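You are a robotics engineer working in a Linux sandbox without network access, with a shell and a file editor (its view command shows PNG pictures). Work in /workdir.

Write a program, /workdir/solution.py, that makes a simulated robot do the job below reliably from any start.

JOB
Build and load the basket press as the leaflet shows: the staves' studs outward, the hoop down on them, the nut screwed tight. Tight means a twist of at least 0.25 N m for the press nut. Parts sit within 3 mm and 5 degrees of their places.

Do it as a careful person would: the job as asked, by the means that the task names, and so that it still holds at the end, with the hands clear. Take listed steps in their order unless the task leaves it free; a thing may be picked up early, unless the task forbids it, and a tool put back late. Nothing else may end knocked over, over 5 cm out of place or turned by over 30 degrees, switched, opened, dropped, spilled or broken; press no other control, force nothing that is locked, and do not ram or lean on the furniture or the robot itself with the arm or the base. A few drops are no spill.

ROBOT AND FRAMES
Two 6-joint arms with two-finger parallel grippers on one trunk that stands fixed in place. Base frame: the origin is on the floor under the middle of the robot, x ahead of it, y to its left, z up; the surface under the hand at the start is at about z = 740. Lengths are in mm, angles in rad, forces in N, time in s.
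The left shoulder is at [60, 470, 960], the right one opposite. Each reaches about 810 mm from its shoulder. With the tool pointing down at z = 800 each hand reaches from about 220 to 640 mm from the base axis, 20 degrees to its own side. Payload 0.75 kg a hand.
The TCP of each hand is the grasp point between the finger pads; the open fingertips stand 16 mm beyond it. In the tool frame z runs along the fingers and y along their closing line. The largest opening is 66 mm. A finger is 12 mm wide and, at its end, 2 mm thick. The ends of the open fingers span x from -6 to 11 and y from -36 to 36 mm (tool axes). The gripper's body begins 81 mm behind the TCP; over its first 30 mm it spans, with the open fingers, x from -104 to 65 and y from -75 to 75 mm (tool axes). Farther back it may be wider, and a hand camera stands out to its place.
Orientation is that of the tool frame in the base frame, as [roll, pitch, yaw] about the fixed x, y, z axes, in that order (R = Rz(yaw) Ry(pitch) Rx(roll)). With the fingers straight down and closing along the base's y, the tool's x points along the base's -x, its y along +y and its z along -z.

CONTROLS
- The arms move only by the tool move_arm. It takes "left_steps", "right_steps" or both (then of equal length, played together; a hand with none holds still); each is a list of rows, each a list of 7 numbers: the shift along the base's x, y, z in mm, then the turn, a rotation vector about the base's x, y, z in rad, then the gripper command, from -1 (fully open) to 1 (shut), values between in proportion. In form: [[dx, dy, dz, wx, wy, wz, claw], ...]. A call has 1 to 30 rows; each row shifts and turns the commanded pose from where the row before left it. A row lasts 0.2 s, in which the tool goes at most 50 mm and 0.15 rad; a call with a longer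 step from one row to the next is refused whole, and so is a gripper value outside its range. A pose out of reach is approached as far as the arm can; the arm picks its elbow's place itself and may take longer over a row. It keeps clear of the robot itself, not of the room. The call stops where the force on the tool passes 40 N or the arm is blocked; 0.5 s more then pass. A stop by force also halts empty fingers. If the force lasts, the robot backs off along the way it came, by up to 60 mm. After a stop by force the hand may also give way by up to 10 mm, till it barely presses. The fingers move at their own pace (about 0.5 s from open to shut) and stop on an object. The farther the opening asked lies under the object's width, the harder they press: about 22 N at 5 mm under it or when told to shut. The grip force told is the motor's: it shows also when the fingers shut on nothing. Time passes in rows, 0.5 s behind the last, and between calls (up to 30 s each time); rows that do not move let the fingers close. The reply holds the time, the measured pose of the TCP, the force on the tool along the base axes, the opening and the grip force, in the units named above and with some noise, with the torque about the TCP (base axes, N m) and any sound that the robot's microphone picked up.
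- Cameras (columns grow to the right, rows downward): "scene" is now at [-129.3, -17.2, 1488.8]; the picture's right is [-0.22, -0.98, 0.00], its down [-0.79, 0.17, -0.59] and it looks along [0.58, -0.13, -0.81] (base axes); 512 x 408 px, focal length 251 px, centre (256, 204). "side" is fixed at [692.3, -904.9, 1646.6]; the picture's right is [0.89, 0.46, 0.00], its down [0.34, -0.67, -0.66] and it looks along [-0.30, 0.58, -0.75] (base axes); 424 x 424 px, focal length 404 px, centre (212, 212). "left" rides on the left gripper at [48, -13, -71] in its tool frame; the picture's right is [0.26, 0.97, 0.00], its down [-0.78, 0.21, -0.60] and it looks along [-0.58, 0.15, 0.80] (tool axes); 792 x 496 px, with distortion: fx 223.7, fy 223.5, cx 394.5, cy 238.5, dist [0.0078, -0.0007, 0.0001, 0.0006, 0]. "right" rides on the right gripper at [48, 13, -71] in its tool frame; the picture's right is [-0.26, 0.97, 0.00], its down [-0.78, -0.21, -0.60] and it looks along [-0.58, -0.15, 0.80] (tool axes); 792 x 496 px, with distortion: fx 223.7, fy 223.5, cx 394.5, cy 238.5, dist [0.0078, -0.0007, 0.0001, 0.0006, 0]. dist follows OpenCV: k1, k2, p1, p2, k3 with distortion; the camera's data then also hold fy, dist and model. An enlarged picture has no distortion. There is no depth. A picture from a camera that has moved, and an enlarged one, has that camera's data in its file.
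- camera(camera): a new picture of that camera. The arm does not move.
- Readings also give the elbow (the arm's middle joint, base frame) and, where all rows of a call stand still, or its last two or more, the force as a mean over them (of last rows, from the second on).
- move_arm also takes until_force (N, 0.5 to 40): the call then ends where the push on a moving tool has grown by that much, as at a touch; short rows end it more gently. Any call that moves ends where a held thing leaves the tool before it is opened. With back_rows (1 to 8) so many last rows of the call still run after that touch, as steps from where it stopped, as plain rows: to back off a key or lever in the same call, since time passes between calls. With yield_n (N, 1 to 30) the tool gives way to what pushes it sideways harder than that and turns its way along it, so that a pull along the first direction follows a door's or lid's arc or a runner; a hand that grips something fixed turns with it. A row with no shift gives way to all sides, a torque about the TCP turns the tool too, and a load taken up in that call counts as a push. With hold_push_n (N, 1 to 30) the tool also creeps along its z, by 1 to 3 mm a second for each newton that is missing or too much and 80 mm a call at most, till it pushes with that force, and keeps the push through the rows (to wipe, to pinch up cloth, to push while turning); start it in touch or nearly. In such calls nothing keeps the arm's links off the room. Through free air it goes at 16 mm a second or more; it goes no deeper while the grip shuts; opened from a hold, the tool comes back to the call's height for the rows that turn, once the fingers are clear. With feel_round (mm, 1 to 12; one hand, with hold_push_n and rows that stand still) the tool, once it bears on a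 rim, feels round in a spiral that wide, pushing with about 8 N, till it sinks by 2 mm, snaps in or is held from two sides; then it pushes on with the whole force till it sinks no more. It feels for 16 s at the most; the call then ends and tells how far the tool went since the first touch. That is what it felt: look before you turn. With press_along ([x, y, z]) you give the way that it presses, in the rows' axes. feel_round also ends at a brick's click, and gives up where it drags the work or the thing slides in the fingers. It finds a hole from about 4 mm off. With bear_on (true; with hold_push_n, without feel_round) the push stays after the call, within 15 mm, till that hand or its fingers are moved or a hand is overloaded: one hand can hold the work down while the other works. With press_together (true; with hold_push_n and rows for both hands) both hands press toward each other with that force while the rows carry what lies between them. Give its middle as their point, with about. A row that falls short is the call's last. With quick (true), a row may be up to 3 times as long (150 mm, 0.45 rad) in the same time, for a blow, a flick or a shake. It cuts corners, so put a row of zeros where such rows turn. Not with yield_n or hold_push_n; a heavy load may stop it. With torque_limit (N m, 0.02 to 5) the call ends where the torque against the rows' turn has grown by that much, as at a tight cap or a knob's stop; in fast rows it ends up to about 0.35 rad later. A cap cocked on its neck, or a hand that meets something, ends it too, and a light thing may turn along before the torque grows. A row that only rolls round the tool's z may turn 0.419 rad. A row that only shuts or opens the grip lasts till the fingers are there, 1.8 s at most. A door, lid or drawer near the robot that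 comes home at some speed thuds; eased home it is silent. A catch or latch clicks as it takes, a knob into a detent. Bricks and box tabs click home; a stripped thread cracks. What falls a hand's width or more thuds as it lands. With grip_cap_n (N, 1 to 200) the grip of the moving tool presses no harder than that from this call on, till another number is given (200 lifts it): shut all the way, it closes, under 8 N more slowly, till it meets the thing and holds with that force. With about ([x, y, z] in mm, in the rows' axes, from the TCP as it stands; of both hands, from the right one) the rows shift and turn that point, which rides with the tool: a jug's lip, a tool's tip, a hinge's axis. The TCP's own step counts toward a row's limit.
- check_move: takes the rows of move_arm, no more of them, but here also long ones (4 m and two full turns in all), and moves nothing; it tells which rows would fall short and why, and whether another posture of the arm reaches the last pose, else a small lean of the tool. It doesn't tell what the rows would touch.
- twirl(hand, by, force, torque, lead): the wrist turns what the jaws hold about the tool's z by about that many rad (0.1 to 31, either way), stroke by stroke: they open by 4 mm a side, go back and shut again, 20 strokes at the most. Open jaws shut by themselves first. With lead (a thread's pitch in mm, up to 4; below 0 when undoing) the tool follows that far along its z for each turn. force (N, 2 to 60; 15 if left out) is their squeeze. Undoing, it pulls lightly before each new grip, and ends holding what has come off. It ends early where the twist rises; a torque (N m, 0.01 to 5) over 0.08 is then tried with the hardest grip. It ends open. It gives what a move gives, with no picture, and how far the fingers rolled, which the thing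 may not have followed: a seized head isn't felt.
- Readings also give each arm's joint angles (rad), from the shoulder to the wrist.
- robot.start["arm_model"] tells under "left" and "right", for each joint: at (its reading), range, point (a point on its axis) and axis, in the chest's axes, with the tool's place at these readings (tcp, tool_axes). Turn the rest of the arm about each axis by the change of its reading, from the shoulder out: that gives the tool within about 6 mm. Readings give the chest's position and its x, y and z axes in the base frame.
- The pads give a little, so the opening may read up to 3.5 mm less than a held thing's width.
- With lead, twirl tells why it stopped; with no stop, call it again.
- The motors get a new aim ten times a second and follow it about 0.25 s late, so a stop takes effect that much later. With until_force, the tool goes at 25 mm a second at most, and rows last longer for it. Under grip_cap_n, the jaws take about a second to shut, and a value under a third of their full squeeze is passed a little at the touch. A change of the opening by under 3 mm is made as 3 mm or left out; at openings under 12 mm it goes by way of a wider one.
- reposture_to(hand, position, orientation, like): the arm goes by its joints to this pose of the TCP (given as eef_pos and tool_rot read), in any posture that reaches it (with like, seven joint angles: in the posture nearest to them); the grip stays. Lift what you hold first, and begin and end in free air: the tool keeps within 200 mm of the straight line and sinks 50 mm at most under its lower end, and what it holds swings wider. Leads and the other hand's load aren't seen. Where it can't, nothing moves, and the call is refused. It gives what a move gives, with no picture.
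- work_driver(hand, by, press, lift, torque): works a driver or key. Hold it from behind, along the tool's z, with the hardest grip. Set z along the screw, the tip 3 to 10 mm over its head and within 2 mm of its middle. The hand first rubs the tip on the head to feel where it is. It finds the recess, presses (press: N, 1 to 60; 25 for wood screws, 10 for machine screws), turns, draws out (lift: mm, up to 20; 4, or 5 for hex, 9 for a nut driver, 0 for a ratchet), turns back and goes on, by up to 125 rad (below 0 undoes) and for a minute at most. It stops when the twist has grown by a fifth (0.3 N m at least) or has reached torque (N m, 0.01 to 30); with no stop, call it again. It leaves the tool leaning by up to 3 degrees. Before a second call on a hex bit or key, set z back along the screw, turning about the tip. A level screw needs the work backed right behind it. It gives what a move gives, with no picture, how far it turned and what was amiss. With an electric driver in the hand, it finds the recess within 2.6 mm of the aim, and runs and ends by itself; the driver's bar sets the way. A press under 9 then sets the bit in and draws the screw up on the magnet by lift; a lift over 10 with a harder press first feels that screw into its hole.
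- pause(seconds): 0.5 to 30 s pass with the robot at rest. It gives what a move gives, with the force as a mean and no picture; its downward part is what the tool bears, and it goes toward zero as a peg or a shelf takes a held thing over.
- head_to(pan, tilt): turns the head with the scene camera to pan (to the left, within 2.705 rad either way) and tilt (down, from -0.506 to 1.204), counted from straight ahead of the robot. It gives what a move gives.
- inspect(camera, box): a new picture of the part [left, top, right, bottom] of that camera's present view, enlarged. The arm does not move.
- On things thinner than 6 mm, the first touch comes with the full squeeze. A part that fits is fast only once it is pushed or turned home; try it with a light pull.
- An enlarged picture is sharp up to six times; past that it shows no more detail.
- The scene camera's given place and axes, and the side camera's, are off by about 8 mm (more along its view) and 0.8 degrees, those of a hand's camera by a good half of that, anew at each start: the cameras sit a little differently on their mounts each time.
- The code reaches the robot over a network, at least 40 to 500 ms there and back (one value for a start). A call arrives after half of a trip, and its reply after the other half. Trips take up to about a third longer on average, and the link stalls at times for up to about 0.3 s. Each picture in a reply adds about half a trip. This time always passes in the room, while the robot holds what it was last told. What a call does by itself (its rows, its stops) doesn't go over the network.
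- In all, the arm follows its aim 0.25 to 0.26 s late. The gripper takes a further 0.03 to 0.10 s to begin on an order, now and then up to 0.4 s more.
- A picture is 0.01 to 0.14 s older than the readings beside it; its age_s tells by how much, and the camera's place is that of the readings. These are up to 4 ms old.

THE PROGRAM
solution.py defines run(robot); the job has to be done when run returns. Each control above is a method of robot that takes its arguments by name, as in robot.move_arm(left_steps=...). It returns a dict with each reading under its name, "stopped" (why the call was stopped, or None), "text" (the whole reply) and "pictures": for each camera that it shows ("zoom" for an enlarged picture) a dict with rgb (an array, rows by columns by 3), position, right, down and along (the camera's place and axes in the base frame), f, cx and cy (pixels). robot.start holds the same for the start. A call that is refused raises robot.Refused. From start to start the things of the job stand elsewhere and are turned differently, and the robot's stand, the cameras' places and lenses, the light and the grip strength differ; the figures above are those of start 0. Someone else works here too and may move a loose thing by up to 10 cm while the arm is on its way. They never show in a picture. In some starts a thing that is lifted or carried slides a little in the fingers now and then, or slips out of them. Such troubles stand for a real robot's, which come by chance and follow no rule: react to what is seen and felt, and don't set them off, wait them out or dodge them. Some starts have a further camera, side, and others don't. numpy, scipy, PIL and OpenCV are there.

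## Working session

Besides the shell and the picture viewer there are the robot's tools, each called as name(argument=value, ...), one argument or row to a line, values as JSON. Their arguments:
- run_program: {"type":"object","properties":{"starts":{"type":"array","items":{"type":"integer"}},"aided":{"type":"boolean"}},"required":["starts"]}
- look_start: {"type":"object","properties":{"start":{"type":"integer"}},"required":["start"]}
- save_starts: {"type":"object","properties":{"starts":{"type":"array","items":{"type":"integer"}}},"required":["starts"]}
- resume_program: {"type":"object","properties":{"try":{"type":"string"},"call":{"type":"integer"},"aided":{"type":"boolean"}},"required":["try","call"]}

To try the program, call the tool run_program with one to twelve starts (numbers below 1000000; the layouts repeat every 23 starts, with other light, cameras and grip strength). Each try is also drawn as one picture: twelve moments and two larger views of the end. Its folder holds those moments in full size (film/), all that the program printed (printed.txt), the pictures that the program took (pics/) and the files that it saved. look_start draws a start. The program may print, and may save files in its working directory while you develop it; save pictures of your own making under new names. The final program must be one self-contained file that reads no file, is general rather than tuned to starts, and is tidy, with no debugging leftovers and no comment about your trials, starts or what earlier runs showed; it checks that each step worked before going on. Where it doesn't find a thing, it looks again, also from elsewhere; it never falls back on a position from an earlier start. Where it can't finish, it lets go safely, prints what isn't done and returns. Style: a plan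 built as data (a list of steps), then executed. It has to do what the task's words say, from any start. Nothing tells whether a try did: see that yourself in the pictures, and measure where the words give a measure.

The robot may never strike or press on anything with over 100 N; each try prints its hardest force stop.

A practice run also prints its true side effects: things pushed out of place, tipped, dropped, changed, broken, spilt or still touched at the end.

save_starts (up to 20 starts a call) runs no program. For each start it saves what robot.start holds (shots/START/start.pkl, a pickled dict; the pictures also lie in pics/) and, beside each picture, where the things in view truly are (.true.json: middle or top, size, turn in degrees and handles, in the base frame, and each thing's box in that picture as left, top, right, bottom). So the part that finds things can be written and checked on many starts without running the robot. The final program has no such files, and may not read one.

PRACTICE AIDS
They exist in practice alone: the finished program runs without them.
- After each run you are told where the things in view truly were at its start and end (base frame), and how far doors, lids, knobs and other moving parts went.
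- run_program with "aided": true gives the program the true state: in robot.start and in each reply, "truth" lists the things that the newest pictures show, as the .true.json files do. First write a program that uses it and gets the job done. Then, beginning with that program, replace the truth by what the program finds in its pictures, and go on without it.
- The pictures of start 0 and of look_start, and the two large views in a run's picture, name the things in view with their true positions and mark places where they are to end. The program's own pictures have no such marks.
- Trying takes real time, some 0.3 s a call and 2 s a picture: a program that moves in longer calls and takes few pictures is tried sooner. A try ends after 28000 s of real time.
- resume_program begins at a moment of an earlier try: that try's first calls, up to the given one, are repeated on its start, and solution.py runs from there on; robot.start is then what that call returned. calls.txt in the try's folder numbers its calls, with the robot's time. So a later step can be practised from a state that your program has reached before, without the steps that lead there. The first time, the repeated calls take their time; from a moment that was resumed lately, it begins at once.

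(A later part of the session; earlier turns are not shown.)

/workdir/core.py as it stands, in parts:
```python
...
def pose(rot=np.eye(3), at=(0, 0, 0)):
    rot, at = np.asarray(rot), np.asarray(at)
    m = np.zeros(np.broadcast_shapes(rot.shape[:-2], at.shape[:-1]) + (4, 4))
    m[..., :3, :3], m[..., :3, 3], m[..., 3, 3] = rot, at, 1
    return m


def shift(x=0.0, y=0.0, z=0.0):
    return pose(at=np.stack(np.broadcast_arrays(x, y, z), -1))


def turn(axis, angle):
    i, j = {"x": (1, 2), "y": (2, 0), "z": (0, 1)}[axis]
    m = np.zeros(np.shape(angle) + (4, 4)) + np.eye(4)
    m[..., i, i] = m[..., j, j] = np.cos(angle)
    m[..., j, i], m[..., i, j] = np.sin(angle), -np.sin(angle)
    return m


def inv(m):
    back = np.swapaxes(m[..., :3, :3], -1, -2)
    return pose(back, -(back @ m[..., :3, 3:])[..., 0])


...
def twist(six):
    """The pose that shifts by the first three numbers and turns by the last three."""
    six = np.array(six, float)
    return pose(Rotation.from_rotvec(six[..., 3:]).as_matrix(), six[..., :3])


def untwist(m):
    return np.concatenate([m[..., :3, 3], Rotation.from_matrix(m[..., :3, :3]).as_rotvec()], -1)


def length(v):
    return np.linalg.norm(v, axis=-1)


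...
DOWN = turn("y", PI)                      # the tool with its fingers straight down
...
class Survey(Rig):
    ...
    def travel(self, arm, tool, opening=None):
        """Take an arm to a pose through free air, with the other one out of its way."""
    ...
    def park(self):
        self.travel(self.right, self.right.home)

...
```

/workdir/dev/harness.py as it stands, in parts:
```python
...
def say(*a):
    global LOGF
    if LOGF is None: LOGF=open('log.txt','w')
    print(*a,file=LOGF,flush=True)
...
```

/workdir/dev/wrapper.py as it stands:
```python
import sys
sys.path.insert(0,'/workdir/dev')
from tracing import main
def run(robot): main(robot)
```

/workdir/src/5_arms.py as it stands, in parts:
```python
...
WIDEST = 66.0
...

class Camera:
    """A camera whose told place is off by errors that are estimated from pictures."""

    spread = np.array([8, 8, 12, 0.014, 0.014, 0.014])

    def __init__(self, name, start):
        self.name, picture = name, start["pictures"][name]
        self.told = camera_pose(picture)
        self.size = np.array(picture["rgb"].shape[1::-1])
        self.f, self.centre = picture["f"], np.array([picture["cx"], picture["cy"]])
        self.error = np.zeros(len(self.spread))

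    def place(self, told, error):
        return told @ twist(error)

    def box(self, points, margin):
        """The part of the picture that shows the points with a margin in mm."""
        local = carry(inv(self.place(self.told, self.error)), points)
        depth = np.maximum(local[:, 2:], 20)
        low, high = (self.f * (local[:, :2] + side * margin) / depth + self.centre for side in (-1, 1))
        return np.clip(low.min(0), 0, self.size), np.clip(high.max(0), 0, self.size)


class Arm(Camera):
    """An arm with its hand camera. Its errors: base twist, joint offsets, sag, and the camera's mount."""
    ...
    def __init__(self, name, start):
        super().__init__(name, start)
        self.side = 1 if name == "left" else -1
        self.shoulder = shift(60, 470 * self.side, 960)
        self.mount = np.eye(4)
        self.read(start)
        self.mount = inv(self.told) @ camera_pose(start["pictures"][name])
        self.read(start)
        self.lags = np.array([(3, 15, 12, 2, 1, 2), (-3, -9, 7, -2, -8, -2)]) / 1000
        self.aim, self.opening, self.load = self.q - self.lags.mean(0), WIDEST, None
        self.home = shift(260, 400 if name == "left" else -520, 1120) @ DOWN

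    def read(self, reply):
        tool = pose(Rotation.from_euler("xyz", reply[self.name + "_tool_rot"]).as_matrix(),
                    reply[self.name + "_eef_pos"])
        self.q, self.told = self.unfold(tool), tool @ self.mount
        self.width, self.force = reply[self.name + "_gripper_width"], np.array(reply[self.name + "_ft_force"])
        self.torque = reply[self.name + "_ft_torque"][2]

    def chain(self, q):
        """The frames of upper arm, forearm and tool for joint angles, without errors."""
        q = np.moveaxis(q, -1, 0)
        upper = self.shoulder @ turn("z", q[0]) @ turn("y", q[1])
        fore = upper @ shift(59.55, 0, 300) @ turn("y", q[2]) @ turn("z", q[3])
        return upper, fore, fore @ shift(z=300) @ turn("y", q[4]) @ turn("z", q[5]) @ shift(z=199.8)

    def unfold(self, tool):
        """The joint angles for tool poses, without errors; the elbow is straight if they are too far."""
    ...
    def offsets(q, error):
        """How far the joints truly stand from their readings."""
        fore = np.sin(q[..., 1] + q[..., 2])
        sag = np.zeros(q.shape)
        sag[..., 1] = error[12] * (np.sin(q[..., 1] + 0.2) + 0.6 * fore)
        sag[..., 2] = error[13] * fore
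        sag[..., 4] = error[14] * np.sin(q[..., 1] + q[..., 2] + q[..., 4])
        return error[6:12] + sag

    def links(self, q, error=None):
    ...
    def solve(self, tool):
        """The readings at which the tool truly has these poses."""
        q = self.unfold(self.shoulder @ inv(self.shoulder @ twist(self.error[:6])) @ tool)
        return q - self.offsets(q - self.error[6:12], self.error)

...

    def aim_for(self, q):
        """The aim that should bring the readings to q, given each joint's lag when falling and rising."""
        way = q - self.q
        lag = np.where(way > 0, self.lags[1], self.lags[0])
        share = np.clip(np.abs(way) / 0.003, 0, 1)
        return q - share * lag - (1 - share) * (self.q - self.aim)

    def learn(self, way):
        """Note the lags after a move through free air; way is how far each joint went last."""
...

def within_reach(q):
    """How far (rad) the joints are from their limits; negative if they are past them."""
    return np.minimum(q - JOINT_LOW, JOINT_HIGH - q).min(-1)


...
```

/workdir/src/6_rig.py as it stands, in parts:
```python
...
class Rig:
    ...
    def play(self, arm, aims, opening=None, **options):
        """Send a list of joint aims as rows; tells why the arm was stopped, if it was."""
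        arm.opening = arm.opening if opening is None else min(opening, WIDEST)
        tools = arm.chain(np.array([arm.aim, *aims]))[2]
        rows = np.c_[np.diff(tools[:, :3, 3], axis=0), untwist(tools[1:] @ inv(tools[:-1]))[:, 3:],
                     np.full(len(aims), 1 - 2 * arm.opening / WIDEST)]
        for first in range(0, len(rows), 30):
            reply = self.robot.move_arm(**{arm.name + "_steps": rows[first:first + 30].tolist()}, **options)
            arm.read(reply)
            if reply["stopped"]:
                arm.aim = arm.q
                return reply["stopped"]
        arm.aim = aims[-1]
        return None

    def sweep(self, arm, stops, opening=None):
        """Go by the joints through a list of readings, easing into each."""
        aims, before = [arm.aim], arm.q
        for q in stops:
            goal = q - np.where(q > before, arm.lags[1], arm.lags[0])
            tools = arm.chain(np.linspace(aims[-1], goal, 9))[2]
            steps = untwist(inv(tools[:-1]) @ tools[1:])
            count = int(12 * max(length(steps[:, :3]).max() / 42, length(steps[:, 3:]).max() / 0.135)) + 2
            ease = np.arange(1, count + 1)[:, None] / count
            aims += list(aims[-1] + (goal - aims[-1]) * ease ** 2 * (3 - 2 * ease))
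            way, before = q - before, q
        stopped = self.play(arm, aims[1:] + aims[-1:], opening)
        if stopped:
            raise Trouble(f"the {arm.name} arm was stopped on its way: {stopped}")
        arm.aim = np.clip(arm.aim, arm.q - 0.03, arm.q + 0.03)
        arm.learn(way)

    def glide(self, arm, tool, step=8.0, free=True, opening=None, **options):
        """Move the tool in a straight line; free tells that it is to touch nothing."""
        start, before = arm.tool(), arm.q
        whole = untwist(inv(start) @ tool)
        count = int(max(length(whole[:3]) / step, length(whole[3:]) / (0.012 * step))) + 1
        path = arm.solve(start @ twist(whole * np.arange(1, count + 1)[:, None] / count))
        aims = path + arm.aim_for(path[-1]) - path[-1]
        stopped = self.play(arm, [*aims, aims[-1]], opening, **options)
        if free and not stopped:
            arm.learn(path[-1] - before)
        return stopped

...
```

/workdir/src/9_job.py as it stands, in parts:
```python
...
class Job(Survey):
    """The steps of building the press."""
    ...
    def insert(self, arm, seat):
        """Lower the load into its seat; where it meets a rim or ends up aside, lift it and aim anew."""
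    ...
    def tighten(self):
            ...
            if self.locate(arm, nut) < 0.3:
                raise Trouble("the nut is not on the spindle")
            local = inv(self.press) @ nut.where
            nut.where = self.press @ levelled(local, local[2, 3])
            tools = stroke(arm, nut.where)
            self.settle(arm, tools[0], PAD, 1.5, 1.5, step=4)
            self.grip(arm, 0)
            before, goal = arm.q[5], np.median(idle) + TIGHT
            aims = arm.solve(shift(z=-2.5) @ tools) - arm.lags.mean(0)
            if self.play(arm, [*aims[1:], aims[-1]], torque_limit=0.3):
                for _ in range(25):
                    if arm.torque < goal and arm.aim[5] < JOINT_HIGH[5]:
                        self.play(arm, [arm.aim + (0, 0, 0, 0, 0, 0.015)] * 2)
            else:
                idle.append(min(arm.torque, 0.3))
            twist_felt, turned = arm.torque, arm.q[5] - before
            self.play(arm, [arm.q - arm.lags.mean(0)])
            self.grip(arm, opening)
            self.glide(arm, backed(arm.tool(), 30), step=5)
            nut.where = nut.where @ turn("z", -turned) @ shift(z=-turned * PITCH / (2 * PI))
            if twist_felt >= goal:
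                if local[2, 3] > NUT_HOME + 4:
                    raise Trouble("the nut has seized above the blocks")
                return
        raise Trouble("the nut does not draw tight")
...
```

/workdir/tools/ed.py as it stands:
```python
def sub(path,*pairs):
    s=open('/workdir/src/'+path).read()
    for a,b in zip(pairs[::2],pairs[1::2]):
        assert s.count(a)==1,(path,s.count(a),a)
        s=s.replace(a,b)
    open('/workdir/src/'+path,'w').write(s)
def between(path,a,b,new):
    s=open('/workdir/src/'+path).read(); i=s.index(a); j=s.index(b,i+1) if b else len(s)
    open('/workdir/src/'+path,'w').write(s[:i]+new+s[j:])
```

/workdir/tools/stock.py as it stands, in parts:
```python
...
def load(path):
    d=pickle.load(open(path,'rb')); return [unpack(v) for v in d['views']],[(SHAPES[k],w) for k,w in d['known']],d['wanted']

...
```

```bash
cd /workdir && cat tools/ed.py tools/build.sh && python - <<'EOF'
import sys; sys.path.insert(0,'tools')
from ed import *
sub('src/5_arms.py',
'''        self.lags = np.array([(3, 15, 12, 2, 1, 2), (-3, -9, 7, -2, -8, -2)]) / 1000
        self.aim, self.opening, self.load = self.q - self.lags.mean(0), WIDEST, None
''','''        self.lag = Lag(self)
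        self.aim, self.opening, self.load = self.q - self.lag.at(self.q, 0), WIDEST, None
''',
'''        fore = np.sin(q[..., 1] + q[..., 2])
        sag = np.zeros(q.shape)
        sag[..., 1] = error[12] * (np.sin(q[..., 1] + 0.2) + 0.6 * fore)
        sag[..., 2] = error[13] * fore
        sag[..., 4] = error[14] * np.sin(q[..., 1] + q[..., 2] + q[..., 4])
        return error[6:12] + sag
''','''        return error[6:12] + burden(q) * (0, error[12], error[13], 0, error[14], 0)
''',
'''class Camera:
''','''def burden(q):
    """How heavily the arm's weight bears on each joint, about 1 at the most."""
    upper, fore, hand = np.moveaxis(np.sin(np.cumsum(q[..., [1, 2, 4]], -1) + (0.2, 0, 0)), -1, 0)
    return np.stack(np.broadcast_arrays(0, upper + 0.6 * fore, fore, 0, hand, 0), -1)


class Lag:
    """How far an arm's readings come to rest from their aim: a linear model that is learnt from its moves.

    Its unknowns are the aim's own error (shift and turn), a part that holds only nearby, and each
    joint's sag, friction, and friction under load.
    """

    usual = np.array([(0, 0, 0, 0, 0, 0), (0, 0, 0, 0, 0, 0), (0, 19, 6, 0, 5, 0),
                      (1.3, 3.6, 4, 3, 4.5, 2.5), (0, 10, 3, 0, 0, 0)]).ravel() / 1000
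    spread = np.array([(3000, 3000, 4000, 8, 8, 8), (1.5, 2, 2, 1.5, 2, 1), (0, 4, 3, 0, 4, 0),
                       (1, 2, 2, 1.5, 2, 1), (0, 3, 1, 0, 1, 0)]).ravel() / 1000
    scatter = np.array([1.5, 2.5, 3, 2.5, 3, 2.5]) / 1000

    def __init__(self, arm):
        self.arm, self.values, self.covariance = arm, self.usual.copy(), np.diag(self.spread ** 2)

    def terms(self, q, way):
        tool, steps = self.arm.chain(q)[2], np.eye(6) * 1e-4
        nudged = self.arm.unfold(np.vstack([twist(steps[:3]) @ tool, tool @ twist(steps[3:])]))
        slopes = (nudged - self.arm.unfold(tool)).T * 1e4
        return np.hstack([slopes, np.eye(6), *map(np.diag, (burden(q), -way * np.ones(6), -way * np.abs(burden(q))))])

    def at(self, q, way):
        """The lags at these readings, for joints that come rising (way 1) or falling (-1)."""
        return self.terms(q, way) @ self.values

    def forget(self, part, share):
        """Give up a share of what is known of six of the unknowns."""
        kept = np.where(np.arange(30) // 6 == part, np.sqrt(1 - share), 1)
        self.values = self.usual + kept * (self.values - self.usual)
        self.covariance = np.outer(kept, kept) * self.covariance + np.diag((1 - kept ** 2) * self.spread ** 2)

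    def learn(self, moved, most):
        """Note the lags after a move through free air, unless the tool ended over some mm from where it should."""
        arm, way = self.arm, np.sign(moved) * (np.abs(moved) > 0.004)
        self.forget(0, 0.002)
        self.forget(1, min(1, 0.03 + 2 * length(moved[:5])))
        terms = self.terms(arm.q, way)
        miss = arm.q - arm.aim - terms @ self.values
        if length((arm.tool(arm.q - miss * np.abs(way)) - arm.tool())[:3, 3]) < most:
            noise = np.diag(self.scatter ** 2 + (way == 0) * (self.at(arm.q, 1) - self.at(arm.q, 0)) ** 2)
            gain = np.linalg.solve(terms @ self.covariance @ terms.T + noise, terms @ self.covariance).T
            self.values, self.covariance = self.values + gain @ miss, self.covariance - gain @ terms @ self.covariance
            tool, error = arm.chain(arm.aim)[2], self.values[:6]
            arm.aim = arm.unfold(shift(*error[:3]) @ tool @ twist([0, 0, 0, *error[3:]]))
            self.values[:6] = 0


class Camera:
''')
s=open('src/5_arms.py').read()
a=s.index('    def aim_for(self, q):'); b=s.index('def within_reach')
s=s[:a]+'''    def aim_for(self, q):
        """The aim that should bring the readings to q; a joint that is about there keeps the lag it has."""
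        way = q - self.q
        kept = np.clip(self.q - self.aim, self.lag.at(self.q, 1), self.lag.at(self.q, -1))
        return q - kept - np.clip(np.abs(way) / 0.003, 0, 1) * (self.lag.at(q, np.sign(way)) - kept)


'''+s[b:]
open('src/5_arms.py','w').write(s)
sub('src/6_rig.py',
'''        tools = arm.chain(np.array([arm.aim, *aims]))[2]
''','''        first = untwist(inv(arm.chain(arm.aim)[2]) @ arm.chain(aims[0])[2])
        aims = [*np.linspace(arm.aim, aims[0], 2 + int(max(length(first[:3]) / 30, length(first[3:]) / 0.13))), *aims[1:]]
        tools = arm.chain(np.array(aims))[2]
''',
'''np.full(len(aims), 1 - 2''','''np.full(len(aims) - 1, 1 - 2''',
'''                arm.aim = arm.q
''','''                arm.aim = arm.q
                arm.lag.forget(0, 0.5)
''',
'''q - np.where(q > before, arm.lags[1], arm.lags[0])''','''q - arm.lag.at(q, np.sign(q - before))''',
'''        arm.aim = np.clip(arm.aim, arm.q - 0.03, arm.q + 0.03)
        arm.learn(way)
''','''        arm.lag.learn(way, 60)
''',
'''arm.learn(path[-1] - before)''','''arm.lag.learn(path[-1] - before, 6)''')
sub('src/9_job.py','''arm.solve(shift(z=-2.5) @ tools) - arm.lags.mean(0)''','''arm.solve(shift(z=-2.5) @ tools) - arm.lag.at(arm.q, 0)''',
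'''[arm.q - arm.lags.mean(0)]''','''[arm.q - arm.lag.at(arm.q, 0)]''')
EOF
tools/build.sh; cat > solution.py <<'EOF'
import sys; sys.path.insert(0,'/workdir/dev')
from harness import *
def run(robot):
    job=Job(robot); D=[]
    rng=np.random.default_rng(5)
    job.park()
    for arm in job.arms:
        n=0
        while n<16:
            r=rng.uniform(250,760); a=rng.uniform(0.1,1.2)*-arm.side
            p=arm.shoulder[:3,3]+(r*np.cos(a),r*np.sin(a),0); p[2]=rng.uniform(1010,1080)
            lean=np.clip((r-450)/270*0.9+rng.normal()*0.15,-0.2,1.1)
            T=pose(at=p)@turn('z',a)@turn('y',-lean)@turn('z',rng.uniform(-2,2))@DOWN
            q=arm.solve(T)
            if within_reach(q)<0.03 or p[0]>540 or p[0]<230 or p[1]*arm.side<-200: continue
            try: job.travel(arm,T)
            except Trouble as t: continue
            n+=1
            def err(): return (arm.tool()-T)[:3,3].round(1)
            o=[err()]
            T=shift(*rng.normal(size=2)*5,-12)@T; job.glide(arm,T); o.append(err())
            for k in range(3): job.glide(arm,T); o.append(err())
            T=shift(0,0,-10)@T; job.glide(arm,T,3); o.append(err())
            T=shift(0,0,8)@T; job.glide(arm,T,5); o.append(err())
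            D.append(o); say(arm.name,q[1:3],*o)
        say((arm.lag.values.reshape(5,6)*1000).round(1))
        job.park()
    D=np.array(D); say(np.sqrt((D**2).mean(0)).T)
EOF
```

```text
def sub(path,*pairs):
    s=open('/workdir/src/'+path).read()
    for a,b in zip(pairs[::2],pairs[1::2]):
        assert s.count(a)==1,(path,s.count(a),a)
        s=s.replace(a,b)
    open('/workdir/src/'+path,'w').write(s)
def between(path,a,b,new):
    s=open('/workdir/src/'+path).read(); i=s.index(a); j=s.index(b,i+1) if b else len(s)
    open('/workdir/src/'+path,'w').write(s[:i]+new+s[j:])
#!/bin/bash
cd /workdir && cat src/[0-9]*.py > core.pyTraceback (most recent call last):
  File "<stdin>", line 3, in <module>
  File "/workdir/tools/ed.py", line 2, in sub
    s=open('/workdir/src/'+path).read()
      ~~~~^^^^^^^^^^^^^^^^^^^^^^
FileNotFoundError: [Errno 2] No such file or directory: '/workdir/src/src/5_arms.py'
```

run_program(
  starts=[29],
)

```text
start 29: the program crashed; ended at 215 s after 119 calls; force stops 0; side effects: none; picture: runs/020_start29/film.png
truly, at the start (base frame, mm): oak stave middle [604.0, 101.0, 792.0], turned -113.0 degrees; oak stave middle [575.0, -106.0, 792.0], turned 119.0 degrees; oak stave middle [602.0, 299.0, 792.0], turned 23.0 degrees; oak stave middle [585.0, 157.0, 792.0], turned 156.0 degrees; oak stave middle [521.0, -22.0, 792.0], turned -165.0 degrees; oak stave middle [358.0, 74.0, 792.0], turned -165.0 degrees; oak stave middle [345.0, 134.0, 792.0], turned -134.0 degrees; oak stave middle [614.0, -173.0, 747.0], turned -107.0 degrees; iron hoop middle [510.0, -323.0, 748.0], turned -77.0 degrees; pomace parcel middle [336.0, -6.0, 780.0], turned 85.0 degrees; half board middle [365.0, -305.0, 753.0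], turned -84.0 degrees; press block middle [254.0, -431.0, 753.0], turned -38.0 degrees; pomace parcel middle [348.0, 245.0, 780.0], turned 73.0 degrees; half board middle [345.0, -471.0, 753.0], turned -110.0 degrees; press block middle [582.0, -624.0, 753.0], turned 65.0 degrees; press nut middle [289.0, -241.0, 756.0], turned -87.0 degrees
truly, at the end (base frame, mm): oak stave middle [604.0, 101.0, 792.0], turned -113.0 degrees; oak stave middle [575.0, -106.0, 792.0], turned 119.0 degrees; oak stave middle [602.0, 299.0, 792.0], turned 23.0 degrees; oak stave middle [585.0, 157.0, 792.0], turned 156.0 degrees; oak stave middle [521.0, -22.0, 792.0], turned -165.0 degrees; oak stave middle [358.0, 74.0, 792.0], turned -165.0 degrees; oak stave middle [345.0, 134.0, 792.0], turned -134.0 degrees; oak stave middle [614.0, -173.0, 747.0], turned -107.0 degrees; iron hoop middle [510.0, -323.0, 748.0], turned -77.0 degrees; pomace parcel middle [336.0, -6.0, 780.0], turned 85.0 degrees; half board middle [365.0, -305.0, 753.0], turned -84.0 degrees; press block middle [254.0, -431.0, 753.0], turned -38.0 degrees; pomace parcel middle [348.0, 245.0, 780.0], turned 73.0 degrees; half board middle [345.0, -471.0, 753.0], turned -110.0 degrees; press block middle [582.0, -624.0, 753.0], turned 65.0 degrees; press nut middle [289.0, -241.0, 756.0], turned -87.0 degrees
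Traceback (most recent call last):
  File "solution.py", line 26, in run
    say((arm.lag.values.reshape(5,6)*1000).round(1))
         ^^^^^^^
AttributeError: 'Arm' object has no attribute 'lag'. Did you mean: 'lags'?
```

```bash
cd /workdir && cat runs/020_start29/log.txt | sed 's/  */ /g'
```

```text
right [0.62 0.88] [ 0.8 -1. -9.9] [ -2.3 -0. -15.7] [-1.3 3.3 -1.9] [-3.7 -0.8 -4.2] [ 0.1 0.7 -2.1] [0.2 0.7 1.1] [0.2 1.1 0.1]
right [-0.15 1.69] [-0.4 1.6 8.6] [ 0.3 -0.7 1.5] [ 0.4 -0.1 -0.2] [-0.4 0.5 1. ] [-0.1 0.7 -0.6] [0.2 0.5 0.8] [2.4 0.7 3.6]
right [-0.12 1.82] [-0.6 1.5 -0.3] [-0.2 -0.7 -0.3] [ 0.6 0.4 -0.2] [0.5 0.8 0.5] [-0.7 0.3 0.9] [-0. -0.2 -1.2] [-0.3 -1. 1.3]
right [0.16 1.34] [-1.2 0.8 -0.1] [-1.6 0.7 -0.3] [-0.4 0.6 -1.1] [ 0.1 0.8 -1.6] [-0.1 0.6 -0.9] [-0.9 -0.7 -0.3] [ 0.6 -0.4 -0.7]
right [0.48 0.97] [ 3.7 -1.6 -0.6] [-1.7 1.1 -0.1] [ 2. -0.1 -0.8] [ 1. -0.6 -0.2] [ 0.9 -0.4 -0.1] [-0.8 1.1 -1. ] [ 0. 0.1 -1.5]
right [0.32 1.25] [-0.5 -1.1 -0.2] [-0. -0. 1.2] [-0.5 0.5 -3. ] [-1.1 -0.3 3.5] [-0.5 0.4 2. ] [ 0.4 -0.5 1.5] [-0.7 -1.5 1.7]
right [0.12 1.37] [-1.2 -2.4 -1. ] [ 2. 1.6 -2.2] [-0.3 1.1 -0.1] [ 0.2 0.6 -0.2] [ 0.7 -0.7 0.1] [-0.4 1.9 0.1] [ 0.6 -0.2 -0.2]
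right [0.26 1.27] [2.7 1.3 1.2] [-2.3 -0.2 -1.3] [ 1.3 -0.7 -2.1] [ 0.8 -0.5 0.8] [ 0.1 -0.9 0.2] [-0.9 -0.1 1.1] [-2. 0.7 -2.6]
right [0.22 1.34] [ 1.3 -0.6 -0.2] [ 0.2 -0.7 0. ] [-0.4 0.8 0.3] [-0.1 0.8 0.5] [0. 0.1 0.5] [-1.2 -0.4 -1.8] [ 0.2 -0.3 0.5]
right [-0.23 1.85] [ 1.4 -0.6 6.4] [-2.3 2.3 3.4] [-0.1 -1.3 -0.2] [-1.8 1.9 0.4] [-0.4 0.5 -0.5] [-0.2 -2.2 -1.1] [1. 2.2 4.1]
right [0.09 1.6 ] [ 0.5 1.3 -2.1] [-1.9 -1.5 -0.9] [ 0.4 0.2 -0.6] [ 1.6 2.1 -1. ] [ 2. 1.8 -0.8] [-1.5 -0.6 -1.3] [-0.7 -0.6 -0.7]
right [-0.02 1.71] [ 2.2 -1.5 0.5] [0.5 1. 0.6] [-0.2 -0.7 -1.2] [0.7 0.1 1.1] [-0.6 1. -0.2] [-0.3 -0.9 -0.2] [ 1.1 -0.8 0.7]
right [0.25 1.41] [-1.5 0.1 -1.6] [ 0.5 0.3 -1.6] [ 0.3 0.3 -0.8] [ 0. 0. -0.2] [ 0. 0.1 -0. ] [ 0.5 -0.6 -0.7] [ 0.8 -0.7 -0. ]
right [0.36 1.16] [-0.8 0.7 -0.6] [-0.7 0.9 1.3] [ 1. -0.7 -1.9] [ 0.5 0.4 -2. ] [-0.4 -0.7 -1.6] [-0.9 0.2 -1.7] [-0.1 -0.7 -1.3]
right [0.12 1.55] [-0.5 -2. 1.3] [-0.3 -1.2 1.3] [-0.2 0.5 -2.2] [-0.8 0.4 0.8] [-0.4 0.4 0.9] [-0.4 -0.1 0.7] [ 0.5 -0.7 2.4]
right [0.17 1.37] [-0.5 2.2 -2.6] [-1.9 -0.6 -4. ] [ 0.2 1.6 -1. ] [-0. 0.7 -0.4] [-0. 0.8 -0.3] [-1. 0.2 -2. ] [-0.6 0.3 -2.9]
```

```bash
cd /workdir && python - <<'EOF'
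import sys; sys.path.insert(0,'tools')
from ed import *
sub('5_arms.py',
'''        self.lags = np.array([(3, 15, 12, 2, 1, 2), (-3, -9, 7, -2, -8, -2)]) / 1000
        self.aim, self.opening, self.load = self.q - self.lags.mean(0), WIDEST, None
''','''        self.lag = Lag(self)
        self.aim, self.opening, self.load = self.q - self.lag.at(self.q, 0), WIDEST, None
''',
'''        fore = np.sin(q[..., 1] + q[..., 2])
        sag = np.zeros(q.shape)
        sag[..., 1] = error[12] * (np.sin(q[..., 1] + 0.2) + 0.6 * fore)
        sag[..., 2] = error[13] * fore
        sag[..., 4] = error[14] * np.sin(q[..., 1] + q[..., 2] + q[..., 4])
        return error[6:12] + sag
''','''        return error[6:12] + burden(q) * (0, error[12], error[13], 0, error[14], 0)
''',
'''class Camera:
''','''def burden(q):
    """How heavily the arm's weight bears on each joint, about 1 at the most."""
    upper, fore, hand = np.moveaxis(np.sin(np.cumsum(q[..., [1, 2, 4]], -1) + (0.2, 0, 0)), -1, 0)
    return np.stack(np.broadcast_arrays(0, upper + 0.6 * fore, fore, 0, hand, 0), -1)


class Lag:
    """How far an arm's readings come to rest from their aim: a linear model that is learnt from its moves.

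    Its unknowns are the aim's own error (shift and turn), a part that holds only nearby, and each
    joint's sag, friction, and friction under load.
    """

    usual = np.array([(0, 0, 0, 0, 0, 0), (0, 0, 0, 0, 0, 0), (0, 19, 6, 0, 5, 0),
                      (1.3, 3.6, 4, 3, 4.5, 2.5), (0, 10, 3, 0, 0, 0)]).ravel() / 1000
    spread = np.array([(3000, 3000, 4000, 8, 8, 8), (1.5, 2, 2, 1.5, 2, 1), (0, 4, 3, 0, 4, 0),
                       (1, 2, 2, 1.5, 2, 1), (0, 3, 1, 0, 1, 0)]).ravel() / 1000
    scatter = np.array([1.5, 2.5, 3, 2.5, 3, 2.5]) / 1000

    def __init__(self, arm):
        self.arm, self.values, self.covariance = arm, self.usual.copy(), np.diag(self.spread ** 2)

    def terms(self, q, way):
        tool, steps = self.arm.chain(q)[2], np.eye(6) * 1e-4
        nudged = self.arm.unfold(np.vstack([twist(steps[:3]) @ tool, tool @ twist(steps[3:])]))
        slopes = (nudged - self.arm.unfold(tool)).T * 1e4
        return np.hstack([slopes, np.eye(6), *map(np.diag, (burden(q), -way * np.ones(6), -way * np.abs(burden(q))))])

    def at(self, q, way):
        """The lags at these readings, for joints that come rising (way 1) or falling (-1)."""
        return self.terms(q, way) @ self.values

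    def forget(self, part, share):
        """Give up a share of what is known of six of the unknowns."""
        kept = np.where(np.arange(30) // 6 == part, np.sqrt(1 - share), 1)
        self.values = self.usual + kept * (self.values - self.usual)
        self.covariance = np.outer(kept, kept) * self.covariance + np.diag((1 - kept ** 2) * self.spread ** 2)

    def learn(self, moved, most):
        """Note the lags after a move through free air, unless the tool ended over some mm from where it should."""
        arm, way = self.arm, np.sign(moved) * (np.abs(moved) > 0.004)
        self.forget(0, 0.002)
        self.forget(1, min(1, 0.03 + 2 * length(moved[:5])))
        terms = self.terms(arm.q, way)
        miss = arm.q - arm.aim - terms @ self.values
        if length((arm.tool(arm.q - miss * np.abs(way)) - arm.tool())[:3, 3]) < most:
            noise = np.diag(self.scatter ** 2 + (way == 0) * (self.at(arm.q, 1) - self.at(arm.q, 0)) ** 2)
            gain = np.linalg.solve(terms @ self.covariance @ terms.T + noise, terms @ self.covariance).T
            self.values, self.covariance = self.values + gain @ miss, self.covariance - gain @ terms @ self.covariance
            tool, error = arm.chain(arm.aim)[2], self.values[:6]
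            arm.aim = arm.unfold(shift(*error[:3]) @ tool @ twist([0, 0, 0, *error[3:]]))
            self.values[:6] = 0


class Camera:
''')
between('5_arms.py','    def aim_for(self, q):','def within_reach','''    def aim_for(self, q):
        """The aim that should bring the readings to q; a joint that is about there keeps the lag it has."""
        way = q - self.q
        kept = np.clip(self.q - self.aim, self.lag.at(self.q, 1), self.lag.at(self.q, -1))
        return q - kept - np.clip(np.abs(way) / 0.003, 0, 1) * (self.lag.at(q, np.sign(way)) - kept)


''')
sub('6_rig.py',
'''        tools = arm.chain(np.array([arm.aim, *aims]))[2]
''','''        first = untwist(inv(arm.chain(arm.aim)[2]) @ arm.chain(aims[0])[2])
        aims = [*np.linspace(arm.aim, aims[0], 2 + int(max(length(first[:3]) / 30, length(first[3:]) / 0.13))), *aims[1:]]
        tools = arm.chain(np.array(aims))[2]
''',
'''np.full(len(aims), 1 - 2''','''np.full(len(aims) - 1, 1 - 2''',
'''                arm.aim = arm.q
''','''                arm.aim = arm.q
                arm.lag.forget(0, 0.5)
''',
'''q - np.where(q > before, arm.lags[1], arm.lags[0])''','''q - arm.lag.at(q, np.sign(q - before))''',
'''        arm.aim = np.clip(arm.aim, arm.q - 0.03, arm.q + 0.03)
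        arm.learn(way)
''','''        arm.lag.learn(way, 60)
''',
'''arm.learn(path[-1] - before)''','''arm.lag.learn(path[-1] - before, 6)''')
sub('9_job.py','''arm.solve(shift(z=-2.5) @ tools) - arm.lags.mean(0)''','''arm.solve(shift(z=-2.5) @ tools) - arm.lag.at(arm.q, 0)''',
'''[arm.q - arm.lags.mean(0)]''','''[arm.q - arm.lag.at(arm.q, 0)]''')
EOF
tools/build.sh; python - <<'EOF'
import sys; sys.path.insert(0,'/workdir/dev')
from harness import *
st=pickle.load(open('/workdir/shots/0/start.pkl','rb'))
a=Arm('left',st); print(a.q,a.lag.at(a.q,0)*1e3,a.lag.at(a.q,1)*1e3,(a.aim_for(a.q+0.01)-a.q)*1e3)
a.aim=a.aim_for(a.q+0.1); a.q=a.q+0.103; a.lag.learn(np.ones(6)*.1,60); print((a.q-a.aim-a.lag.at(a.q,1))*1e3, a.offsets(np.zeros((2,3,6)),a.error).shape)
EOF
```

```text
[-1.08  0.47  0.82  0.    1.86 -1.08] [ 0.   22.82  5.77  0.   -0.08  0.  ] [-1.3   7.21 -1.11 -3.   -4.58 -2.5 ] [11.3   2.69 11.1  13.   14.73 12.5 ]
[ 0.17  0.34  0.58  0.35  0.57 -0.04] (2, 3, 6)
```

run_program(
  starts=[29],
)

```text
start 29: the program ran to its end; ended at 426 s after 237 calls; force stops 0; side effects: none; picture: runs/021_start29/film.png
truly, at the start (base frame, mm): oak stave middle [604.0, 101.0, 792.0], turned -113.0 degrees; oak stave middle [575.0, -106.0, 792.0], turned 119.0 degrees; oak stave middle [602.0, 299.0, 792.0], turned 23.0 degrees; oak stave middle [585.0, 157.0, 792.0], turned 156.0 degrees; oak stave middle [521.0, -22.0, 792.0], turned -165.0 degrees; oak stave middle [358.0, 74.0, 792.0], turned -165.0 degrees; oak stave middle [345.0, 134.0, 792.0], turned -134.0 degrees; oak stave middle [614.0, -173.0, 747.0], turned -107.0 degrees; iron hoop middle [510.0, -323.0, 748.0], turned -77.0 degrees; pomace parcel middle [336.0, -6.0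, 780.0], turned 85.0 degrees; half board middle [365.0, -305.0, 753.0], turned -84.0 degrees; press block middle [254.0, -431.0, 753.0], turned -38.0 degrees; pomace parcel middle [348.0, 245.0, 780.0], turned 73.0 degrees; half board middle [345.0, -471.0, 753.0], turned -110.0 degrees; press block middle [582.0, -624.0, 753.0], turned 65.0 degrees; press nut middle [289.0, -241.0, 756.0], turned -87.0 degrees
truly, at the end (base frame, mm): oak stave middle [604.0, 101.0, 792.0], turned -113.0 degrees; oak stave middle [575.0, -106.0, 792.0], turned 119.0 degrees; oak stave middle [602.0, 299.0, 792.0], turned 23.0 degrees; oak stave middle [585.0, 157.0, 792.0], turned 156.0 degrees; oak stave middle [521.0, -22.0, 792.0], turned -165.0 degrees; oak stave middle [358.0, 74.0, 792.0], turned -165.0 degrees; oak stave middle [345.0, 134.0, 792.0], turned -134.0 degrees; oak stave middle [614.0, -173.0, 747.0], turned -107.0 degrees; iron hoop middle [510.0, -323.0, 748.0], turned -77.0 degrees; pomace parcel middle [336.0, -6.0, 780.0], turned 85.0 degrees; half board middle [365.0, -305.0, 753.0], turned -84.0 degrees; press block middle [254.0, -431.0, 753.0], turned -38.0 degrees; pomace parcel middle [348.0, 245.0, 780.0], turned 73.0 degrees; half board middle [345.0, -471.0, 753.0], turned -110.0 degrees; press block middle [582.0, -624.0, 753.0], turned 65.0 degrees; press nut middle [289.0, -241.0, 756.0], turned -87.0 degrees
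```

```bash
cd /workdir && cat runs/021_start29/log.txt | sed 's/  */ /g'
```

```text
right [0.62 0.88] [ 1.8 -1.1 -0.6] [ 1. -0.6 0.7] [ 1. -0.8 -0.2] [-0.9 -0.5 -1.9] [-0.9 -0.6 0.2] [-0.4 0.8 2. ] [-0.2 0.8 0.5]
right [-0.15 1.69] [-0.9 1.9 0.5] [ 0.1 -1.4 0.1] [-0.1 -0.2 -0.1] [-0.1 -0.2 -0.1] [ 0.6 -0.2 -0.3] [-0.5 1.2 0.3] [ 0.2 0.5 -0.6]
right [-0.12 1.82] [0.6 1.5 0.7] [ 0.4 -0.4 0.3] [-0.2 0. -1.2] [-0.7 0.3 -1. ] [-0.6 0.3 -0.8] [ 1.6 -0.7 -0.9] [-0.3 -1.4 -0.9]
right [0.16 1.34] [-1. -0.8 1.4] [-0.9 -0.3 -0.4] [0. 0.6 1.1] [0.5 0.4 0.9] [0.5 0.3 0.7] [ 0.2 -0.5 -0.2] [ 0. -0.5 -1.3]
right [0.48 0.97] [ 0.8 -0. 1. ] [ 0. -1.1 0.2] [-0.1 -1.1 -0.2] [-0.5 0.1 0.1] [ 1.7 0.4 -0.5] [ 0.4 1.3 -1.5] [-0.9 1. 0.4]
right [0.32 1.25] [-1. 0.3 0. ] [-1.3 0.6 1.1] [-0.8 0.3 0.6] [-0.1 -0. 0.2] [-0. -0.5 -1.4] [0.6 0.3 0. ] [ 0.2 -1.6 -3.1]
right [0.12 1.37] [-0.8 -0.4 0.1] [-0.1 1.1 1.5] [ 0.1 -0.2 0.5] [ 0. -0.2 0.5] [-0.1 -0.2 0.5] [-0.1 0.6 -0.1] [-0.6 -1.2 -1.1]
right [0.26 1.27] [-0.1 -0.5 0.5] [-0.9 -0.2 0.4] [ 0. 0.2 -1. ] [ 0.9 -0.2 0.1] [ 0.6 -0.7 -0.1] [ 0.5 -0.3 1.5] [-0.5 -0.4 -0.3]
right [0.22 1.34] [ 1.3 0.2 -1.9] [-0.2 0.3 1.2] [-0.3 0.3 1.2] [-1.1 0.1 -0.7] [ 0.3 -0. -0.1] [-1.1 -0.5 -4. ] [-0.5 -0.7 0.4]
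right [-0.23 1.85] [0.5 1. 0.4] [0.5 0.6 0.4] [ 0.6 -0.9 0.5] [-0.5 -0.2 0.4] [-0.2 0.1 -0.8] [-1.2 -0.9 0.2] [0.3 0.2 1. ]
right [0.09 1.6 ] [-0.6 0.6 -2. ] [-0.5 -0.2 0.6] [-0.5 -0.2 0.2] [ 0. -0.2 0.1] [ 0.3 -0.4 -1.1] [ 0.2 0.3 -1.8] [ 0.1 0.2 -2.2]
right [-0.02 1.71] [-0.3 -0.7 -0.6] [ 0.7 0.3 -0.4] [-0.5 1.4 -1.5] [-0.4 -0.6 -0.1] [ 0.1 -0.2 0. ] [0. 0.5 0.2] [ 0.8 0.8 -0.9]
right [0.25 1.41] [-0.3 -0.2 -0.4] [ 0.1 0.9 -0.5] [-0.6 0.4 -0. ] [-0.6 0.4 0.1] [-0.8 0.4 0.5] [ 0.5 -0.9 0.3] [0.6 0. 0.3]
right [0.36 1.16] [ 1.4 -0.4 0.5] [-0.6 0.1 -0.3] [-0.1 -0.3 -0.6] [-0.1 -0.2 0.2] [-0.2 -0.2 0.3] [-0. 0.4 -0.3] [-0.6 0.5 1.2]
right [0.12 1.55] [-0.5 -0.4 0.6] [0.4 0.4 0.8] [-0.1 -0. -0.5] [ 0.4 -1. -0.2] [-0.1 -0. -0.3] [-0.2 0.6 0.1] [ 0.7 0.2 -0.7]
right [0.17 1.37] [ 0.3 0.4 -1.6] [-0.9 -0. 0.5] [ 0.5 0.5 -0.8] [ 0.5 0.4 -1. ] [-0.8 0.2 -0.9] [-1.1 -0.3 0.2] [-0.3 -0.3 -2.2]
[[ 0. 0. 0. 0. 0. 0. ]
 [ 0.5 0.9 0.6 -0.5 -0. 0.4]
 [ 0. 17.7 6.8 0. 6.1 0. ]
 [ 2.9 2.3 3.6 4. 3.6 3.8]
 [ 0. 8.9 2.9 0. -0.1 0. ]]
left [0.53 0.86] [ 1.2 -1.2 -1.1] [-1.1 0. 2.4] [-0.7 0.2 1.1] [ 0.3 0.4 -0.2] [-0.5 0. -1.1] [-0.1 -1.2 -0.9] [-0.4 0. -0.6]
left [0.13 1.42] [-0.3 -0.6 0.3] [-0.2 -2.5 0.3] [-0.4 -1.8 0.2] [-1.2 -0.3 -0.4] [-0.6 0.6 -1.2] [ 1.8 -0. -0.1] [0.1 1.2 0. ]
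left [0.28 1.32] [1.3 1.2 0.9] [ 1.1 0.8 -0.4] [ 0.1 1.4 -2. ] [-0.3 -0.8 0.5] [-0.1 -0.9 0.1] [ 0.7 -0.3 2.3] [ 0.2 0.1 -0.7]
left [0.05 1.63] [-0.8 -2.3 -0.5] [-0.9 0.6 -1.1] [0. 0.3 0.6] [0.1 0.2 0.7] [0.2 0.1 0.7] [-0.5 1.2 -1.1] [-0.6 1. 0.5]
left [0.54 0.89] [ 0.8 -1. 2.1] [ 0.4 -0.9 -0.2] [-1.3 0.2 -0.4] [-0.1 0.8 -0.4] [ 0.9 0.8 -0.1] [ 0.5 1.2 -3.3] [-0.9 0.3 0.1]
left [0.08 1.56] [-1.4 0.2 -0.1] [-1. -0.1 0. ] [-1. -0.5 0.1] [-0.3 -0.5 0.6] [ 0.7 -0.5 0.1] [ 0.5 -0.3 -0.9] [ 1.4 0.5 -0.4]
left [-0.22 1.94] [ 1. 0.7 -1. ] [ 0.9 1.4 -1.2] [-0.2 -0.7 -1.1] [-0.5 0.4 0.6] [-0.6 -0.9 1.1] [ 0.1 -0.4 -0.5] [-0.2 -0. -0.9]
left [0.19 1.29] [-0.5 -0.4 2.1] [ 0.4 -0.1 -0.4] [ 0.3 -0.1 -0.5] [ 0. 0.3 -0.3] [-0.2 0. -0.2] [ 0.4 -1. 0.4] [-0.6 -1.3 0.5]
left [-0.01 1.66] [ 0.1 0.1 -1. ] [0.1 0.6 0.8] [0.5 0.2 1. ] [ 0.1 -0.5 0.2] [-0.7 0.5 -0.9] [-0.9 0.9 -0.2] [-0.3 -0.1 -1.7]
left [0.3 1.24] [ 1.3 0.5 -0.6] [-1.6 0.4 0.4] [ 0.4 -1.3 0.1] [ 1.2 -1.3 -0.1] [ 0.7 -0.4 -0.5] [-0.1 -0.5 0.9] [-0.7 -0.5 0.6]
left [-0.12 1.83] [-0.9 -0.7 -0.3] [ 0.7 -0.6 -1. ] [-0.1 -0.2 -0.3] [-0.9 0.2 0. ] [-0.7 0.1 -0.3] [ 0.1 -0.3 -1.2] [-0.6 0.8 0.3]
left [0.22 1.41] [ 0.3 -0.5 2.2] [-0.7 0.8 -1.5] [-0. -0.7 0.4] [-0.1 -0.9 0.4] [-0.3 -0.5 -0.1] [-0.2 0. -0.3] [0.1 0.8 0.3]
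left [0.08 1.48] [-0.8 -0.1 -2. ] [ 0.9 -0.5 -0.7] [ 0.4 0.4 -0.2] [0.1 0.2 0. ] [-1.2 0.8 0.2] [ 0.4 -0.3 0.5] [-0.5 0.6 -2.6]
left [0.26 1.21] [-1.4 -0.9 -0.1] [-0.5 0.9 0. ] [-0.3 0.1 0.1] [ 0.2 -0.3 0.1] [ 0.2 0.3 -0.4] [-0.2 -0.1 1.5] [ 0.7 -0.2 1.1]
left [0.43 1.13] [ 0.2 -0. -0.9] [ 0.1 0.7 -1.9] [ 1.1 -0.8 3.7] [-0.1 -0.7 -0.9] [-0.7 -0.6 3.4] [-0.4 -0.1 1. ] [-0.1 -0.5 0.6]
left [0.37 1.21] [-2.5 1.9 -0.7] [0.2 0.3 1.9] [ 0.8 -0.2 1.7] [ 0.3 -1.2 -0.5] [-1.3 -0.6 -0.2] [1.2 0.3 1.5] [ 1.1 -0.8 2.5]
[[ 0. 0. 0. 0. 0. 0. ]
 [ 0.3 -2.4 0.3 -0.5 -0.7 0.1]
 [ 0. 18.9 5.6 0. 6.4 0. ]
 [ 1.8 2.5 4.5 2.6 3.1 3.6]
 [ 0. 9.5 3.1 0. 0.1 0. ]]
[[0.99 0.73 0.54 0.54 0.67 0.69 0.57]
 [0.91 0.79 0.69 0.54 0.47 0.68 0.73]
 [1.11 0.94 1.04 0.58 0.87 1.33 1.23]]
```

```bash
cd /workdir && cp dev/wrapper.py solution.py && python - <<'EOF'
import sys; sys.path.insert(0,'tools')
from ed import *
sub('5_arms.py','(1.3, 3.6, 4, 3, 4.5, 2.5)','(2.2, 2.8, 4, 3.3, 3.5, 3.3)')
EOF
tools/build.sh; grep -n -A22 "fill board" runs/018_start28/log.txt | cut -c1-200 | sed 's/  */ /g'; echo; for r in 017_start23 017_start24 017_start28 018_start24 018_start27 018_start28 018_start29; do echo $r; grep -E "in_hand|gauge" runs/$r/log.txt | python -c "
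import sys,re
import numpy as np
big=[]
n=0
for l in sys.stdin:
    m=re.search(r'(\d+) (in_hand|gauge) (\S+) \[([^\]]*)\]',l)
    if m:
        v=np.array(m[4].split(),float); n+=1
        if np.abs(v[:3]).max()>3 or np.abs(v[3:]).max()>3.5: big.append((m[1],m[2],m[3],v))
print(n)
for b in big[:9]: print('  ',*b)
"; done
```

```text
241:## 574 fill board t=1120
242-== 574 board 1 right from [ 383. -398. 740.] to [459. -52. 870.] more 0 cost 0.9 w 13.4 pad [ 0. 5. 21.] lean 15 swivel 0.00 0.1s
243- 576 locate 0.70/184 [ 0.2 -0.5 0. 0.3 0.1 0.1]
244- grip 582 w 13.0 F [ 0.5 -0.6 4.5]
245- 584 in_hand 0.66/150 [ 0. -0.6 0.2 0.2 -0.3 -0.5]
246- 587 gauge 0.20/151 [ 0.2 2.2 -0.8 -0.6 -1.8 -1.3] | 0.36/153 [ 6.3 3.4 -8.9 6.3 -0.3 2.6] | 0.32/216 [ 0.1 -0.1 -0.4 0.1 -0.1 -0.1]
247- off [ 6.9 30.2 49. 0.1 6. -0.8] held [ 0.2 3.6 10.4 -0.6 6.9 -0.3] w 12.6 F [-1.7 -5.3 2. ]
248- settle False 5 [-1.4 0. 4. -0.4 -0.3 0.1]
249- 594 gauge 0.16/135 [ 2.3 1.2 1.8 -0.1 0.2 0.1] | 0.45/95 [-10.9 11. -21.1 2. 7.3 0.8] | 0.07/1054 [-0.1 0.2 -0.6 0.1 0.2 0.1]
250- off [ 9.4 -14.7 36.9 7.4 1.8 0.5] held [ 10.8 -11. 27.9 6.7 9. -0.2] w 13.0 F [3.4 3.1 4.5]
251- 596 gauge 0.41/54 [-2. 1.5 1.1 -0. -2.1 0.6] | 0.39/58 [-2.7 -0.6 2.2 3.6 -2.3 2.1] | 0.09/991 [ 0.2 0.2 0.5 -0.1 0. -0. ]
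252- off [ 10.9 -16.2 33.9 5.6 1.7 0.1] held [ 12.2 -12.5 26.8 4.7 9.1 -0.9] w 13.0 F [-3.5 -2. 8.1]
253- settle False 5 [-8.9 -9.2 -9.6 1.1 1.1 -2.2]
254- STOPPED 602 stopped in row 3 (right hand): the force on the tool passed its limit at 55 N (the readings are from after the stop); the commanded pose is now the measured one
255- 603 gauge 0.14/73 [ 2. 1.4 -0.2 -0.4 1.6 0.8] | 0.78/32 [-13.1 4.2 -3.2 -2.3 -3.8 -3.8] | 0.18/710 [-0.6 0.7 -0.6 0.1 0.1 0. ]
256- off [-15.3 -23.3 38.6 -1.8 0.2 -0.1] held [ 16.9 -24.8 28.4 0.8 6. 2. ] w 12.6 F [-5.3 -4.5 8.3]
257- 605 gauge 0.78/34 [ 0.6 0. -0.7 -0.5 0. 0.3] | 0.21/400 [-0.1 0.9 -0. 0.1 -0.1 -0. ]
258- off [-16.6 -23.8 39.6 -1.6 1. -0.8] held [ 16.6 -24.6 29.3 0.8 5.6 1.6] w 12.6 F [-2.7 0.5 7.2]
259-PRINT Trouble: row 1 steps farther than a row can; nothing moved
260- at play < glide < settle < insert < fill < attempt
261- STOPPED 608 stopped in row 21 (right hand): the force on the tool passed its limit at 48 N (the readings are from after the stop); the commanded pose is now the measured one
262-PRINT Trouble: the right arm was stopped on its way: stopped in row 21 (right hand): the force on the tool passed its limit at 48 N (the readings are from after the stop); the commanded pose is no
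263- at sweep < travel < set_down < let_go < attempt

017_start23
0
017_start24
82
   385 gauge 0.76/103 [ 1.1  0.9 -3.8  0.7  0.7  1.7]
017_start28
53
   432 gauge 0.69/68 [-0.8 -0.1  2.2 -0.2  4.  -0.2]
   448 gauge 0.61/72 [ 2.5 -0.  -4.1 -0.6 -7.6 -0.5]
   464 gauge 0.80/83 [ 0.5 -0.  -0.1  0.7  3.6  0.6]
   472 gauge 0.73/80 [-1.8 -1.3  2.8 -0.3  4.2  0.3]
   511 gauge 0.75/54 [ 3.1  0.4  2.  -0.5  0.4  0. ]
018_start24
92
018_start27
87
   172 in_hand 0.60/239 [ 0.2  1.1 -3.9 -0.1 -0.8  0.1]
   175 gauge 0.57/240 [ 1.2  0.5  5.8 -0.   1.1 -0.5]
   242 gauge 0.80/157 [-0.1  0.2  4.3 -0.   0.1 -0. ]
   327 gauge 0.77/145 [-0.5 -0.9  7.1  1.  -0.9 -0.3]
   329 gauge 0.79/134 [ 0.   0.9 -6.9 -0.7  0.6  0.4]
   362 gauge 0.63/138 [-0.9 -1.1  0.4 -2.4 -4.6 -0.7]
   371 gauge 0.74/98 [ 1.8  1.7 -4.5  0.8 -0.2  1.7]
   412 gauge 0.66/102 [-1.5 -0.9  4.5 -0.1 -0.2 -2.1]
   450 gauge 0.74/147 [-1.4 -1.6  4.1  0.2  1.8  1.4]
018_start28
76
   298 in_hand 0.69/204 [-4.4 -0.7 -2.  -0.3 -0.2 -0.3]
   376 in_hand 0.76/176 [ 2.1 -2.4 -5.3 -0.6 -0.8 -0.4]
   532 in_hand 0.71/171 [-0.7 -0.2  8.   0.6 -0.1 -1. ]
018_start29
11
```

```bash
cd /workdir && cat tools/mont.py | head -30; ls runs/018_start28/o058[0-9]* runs/018_start28/o059* runs/018_start28/o053*; python tools/mont.py /tmp/m.jpg 2 runs/018_start28/o0584* runs/018_start28/o0587* runs/018_start28/o0594* runs/018_start28/o0532*
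```

```text
import sys, numpy as np, cv2
def mont(ims, cols, out, scale=1.0, labels=None):
    ims=[cv2.imread(i) if isinstance(i,str) else i for i in ims]
    ims=[cv2.resize(i,None,fx=scale,fy=scale,interpolation=cv2.INTER_AREA if scale<1 else cv2.INTER_CUBIC) for i in ims]
    h=max(i.shape[0] for i in ims); w=max(i.shape[1] for i in ims)
    rows=(len(ims)+cols-1)//cols
    M=np.zeros((rows*h,cols*w,3),np.uint8)
    for k,i in enumerate(ims):
        r,c=divmod(k,cols); M[r*h:r*h+i.shape[0],c*w:c*w+i.shape[1]]=i
        if labels: cv2.putText(M,str(labels[k]),(c*w+4,r*h+16),0,0.55,(0,255,255),2)
    cv2.imwrite(out,M)
if __name__=='__main__':
    mont(sys.argv[4:],int(sys.argv[2]),sys.argv[1],float(sys.argv[3]),[s.split('/')[-1][:-4] for s in sys.argv[4:]])
runs/018_start28/o0532_in_hand.jpg
runs/018_start28/o0534_gauge.jpg
runs/018_start28/o0584_in_hand.jpg
runs/018_start28/o0587_gauge.jpg
runs/018_start28/o0594_gauge.jpg
runs/018_start28/o0596_gauge.jpgTraceback (most recent call last):
  File "/workdir/tools/mont.py", line 13, in <module>
    mont(sys.argv[4:],int(sys.argv[2]),sys.argv[1],float(sys.argv[3]),[s.split('/')[-1][:-4] for s in sys.argv[4:]])
                                                   ~~~~~^^^^^^^^^^^^^
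ValueError: could not convert string to float: 'runs/018_start28/o0584_in_hand.jpg'
```

```bash
cd /workdir && python tools/mont.py /tmp/m.jpg 2 0.9 runs/018_start28/o0584* runs/018_start28/o0587* runs/018_start28/o0594* runs/018_start28/o0532*
```

```text
(no output)
```

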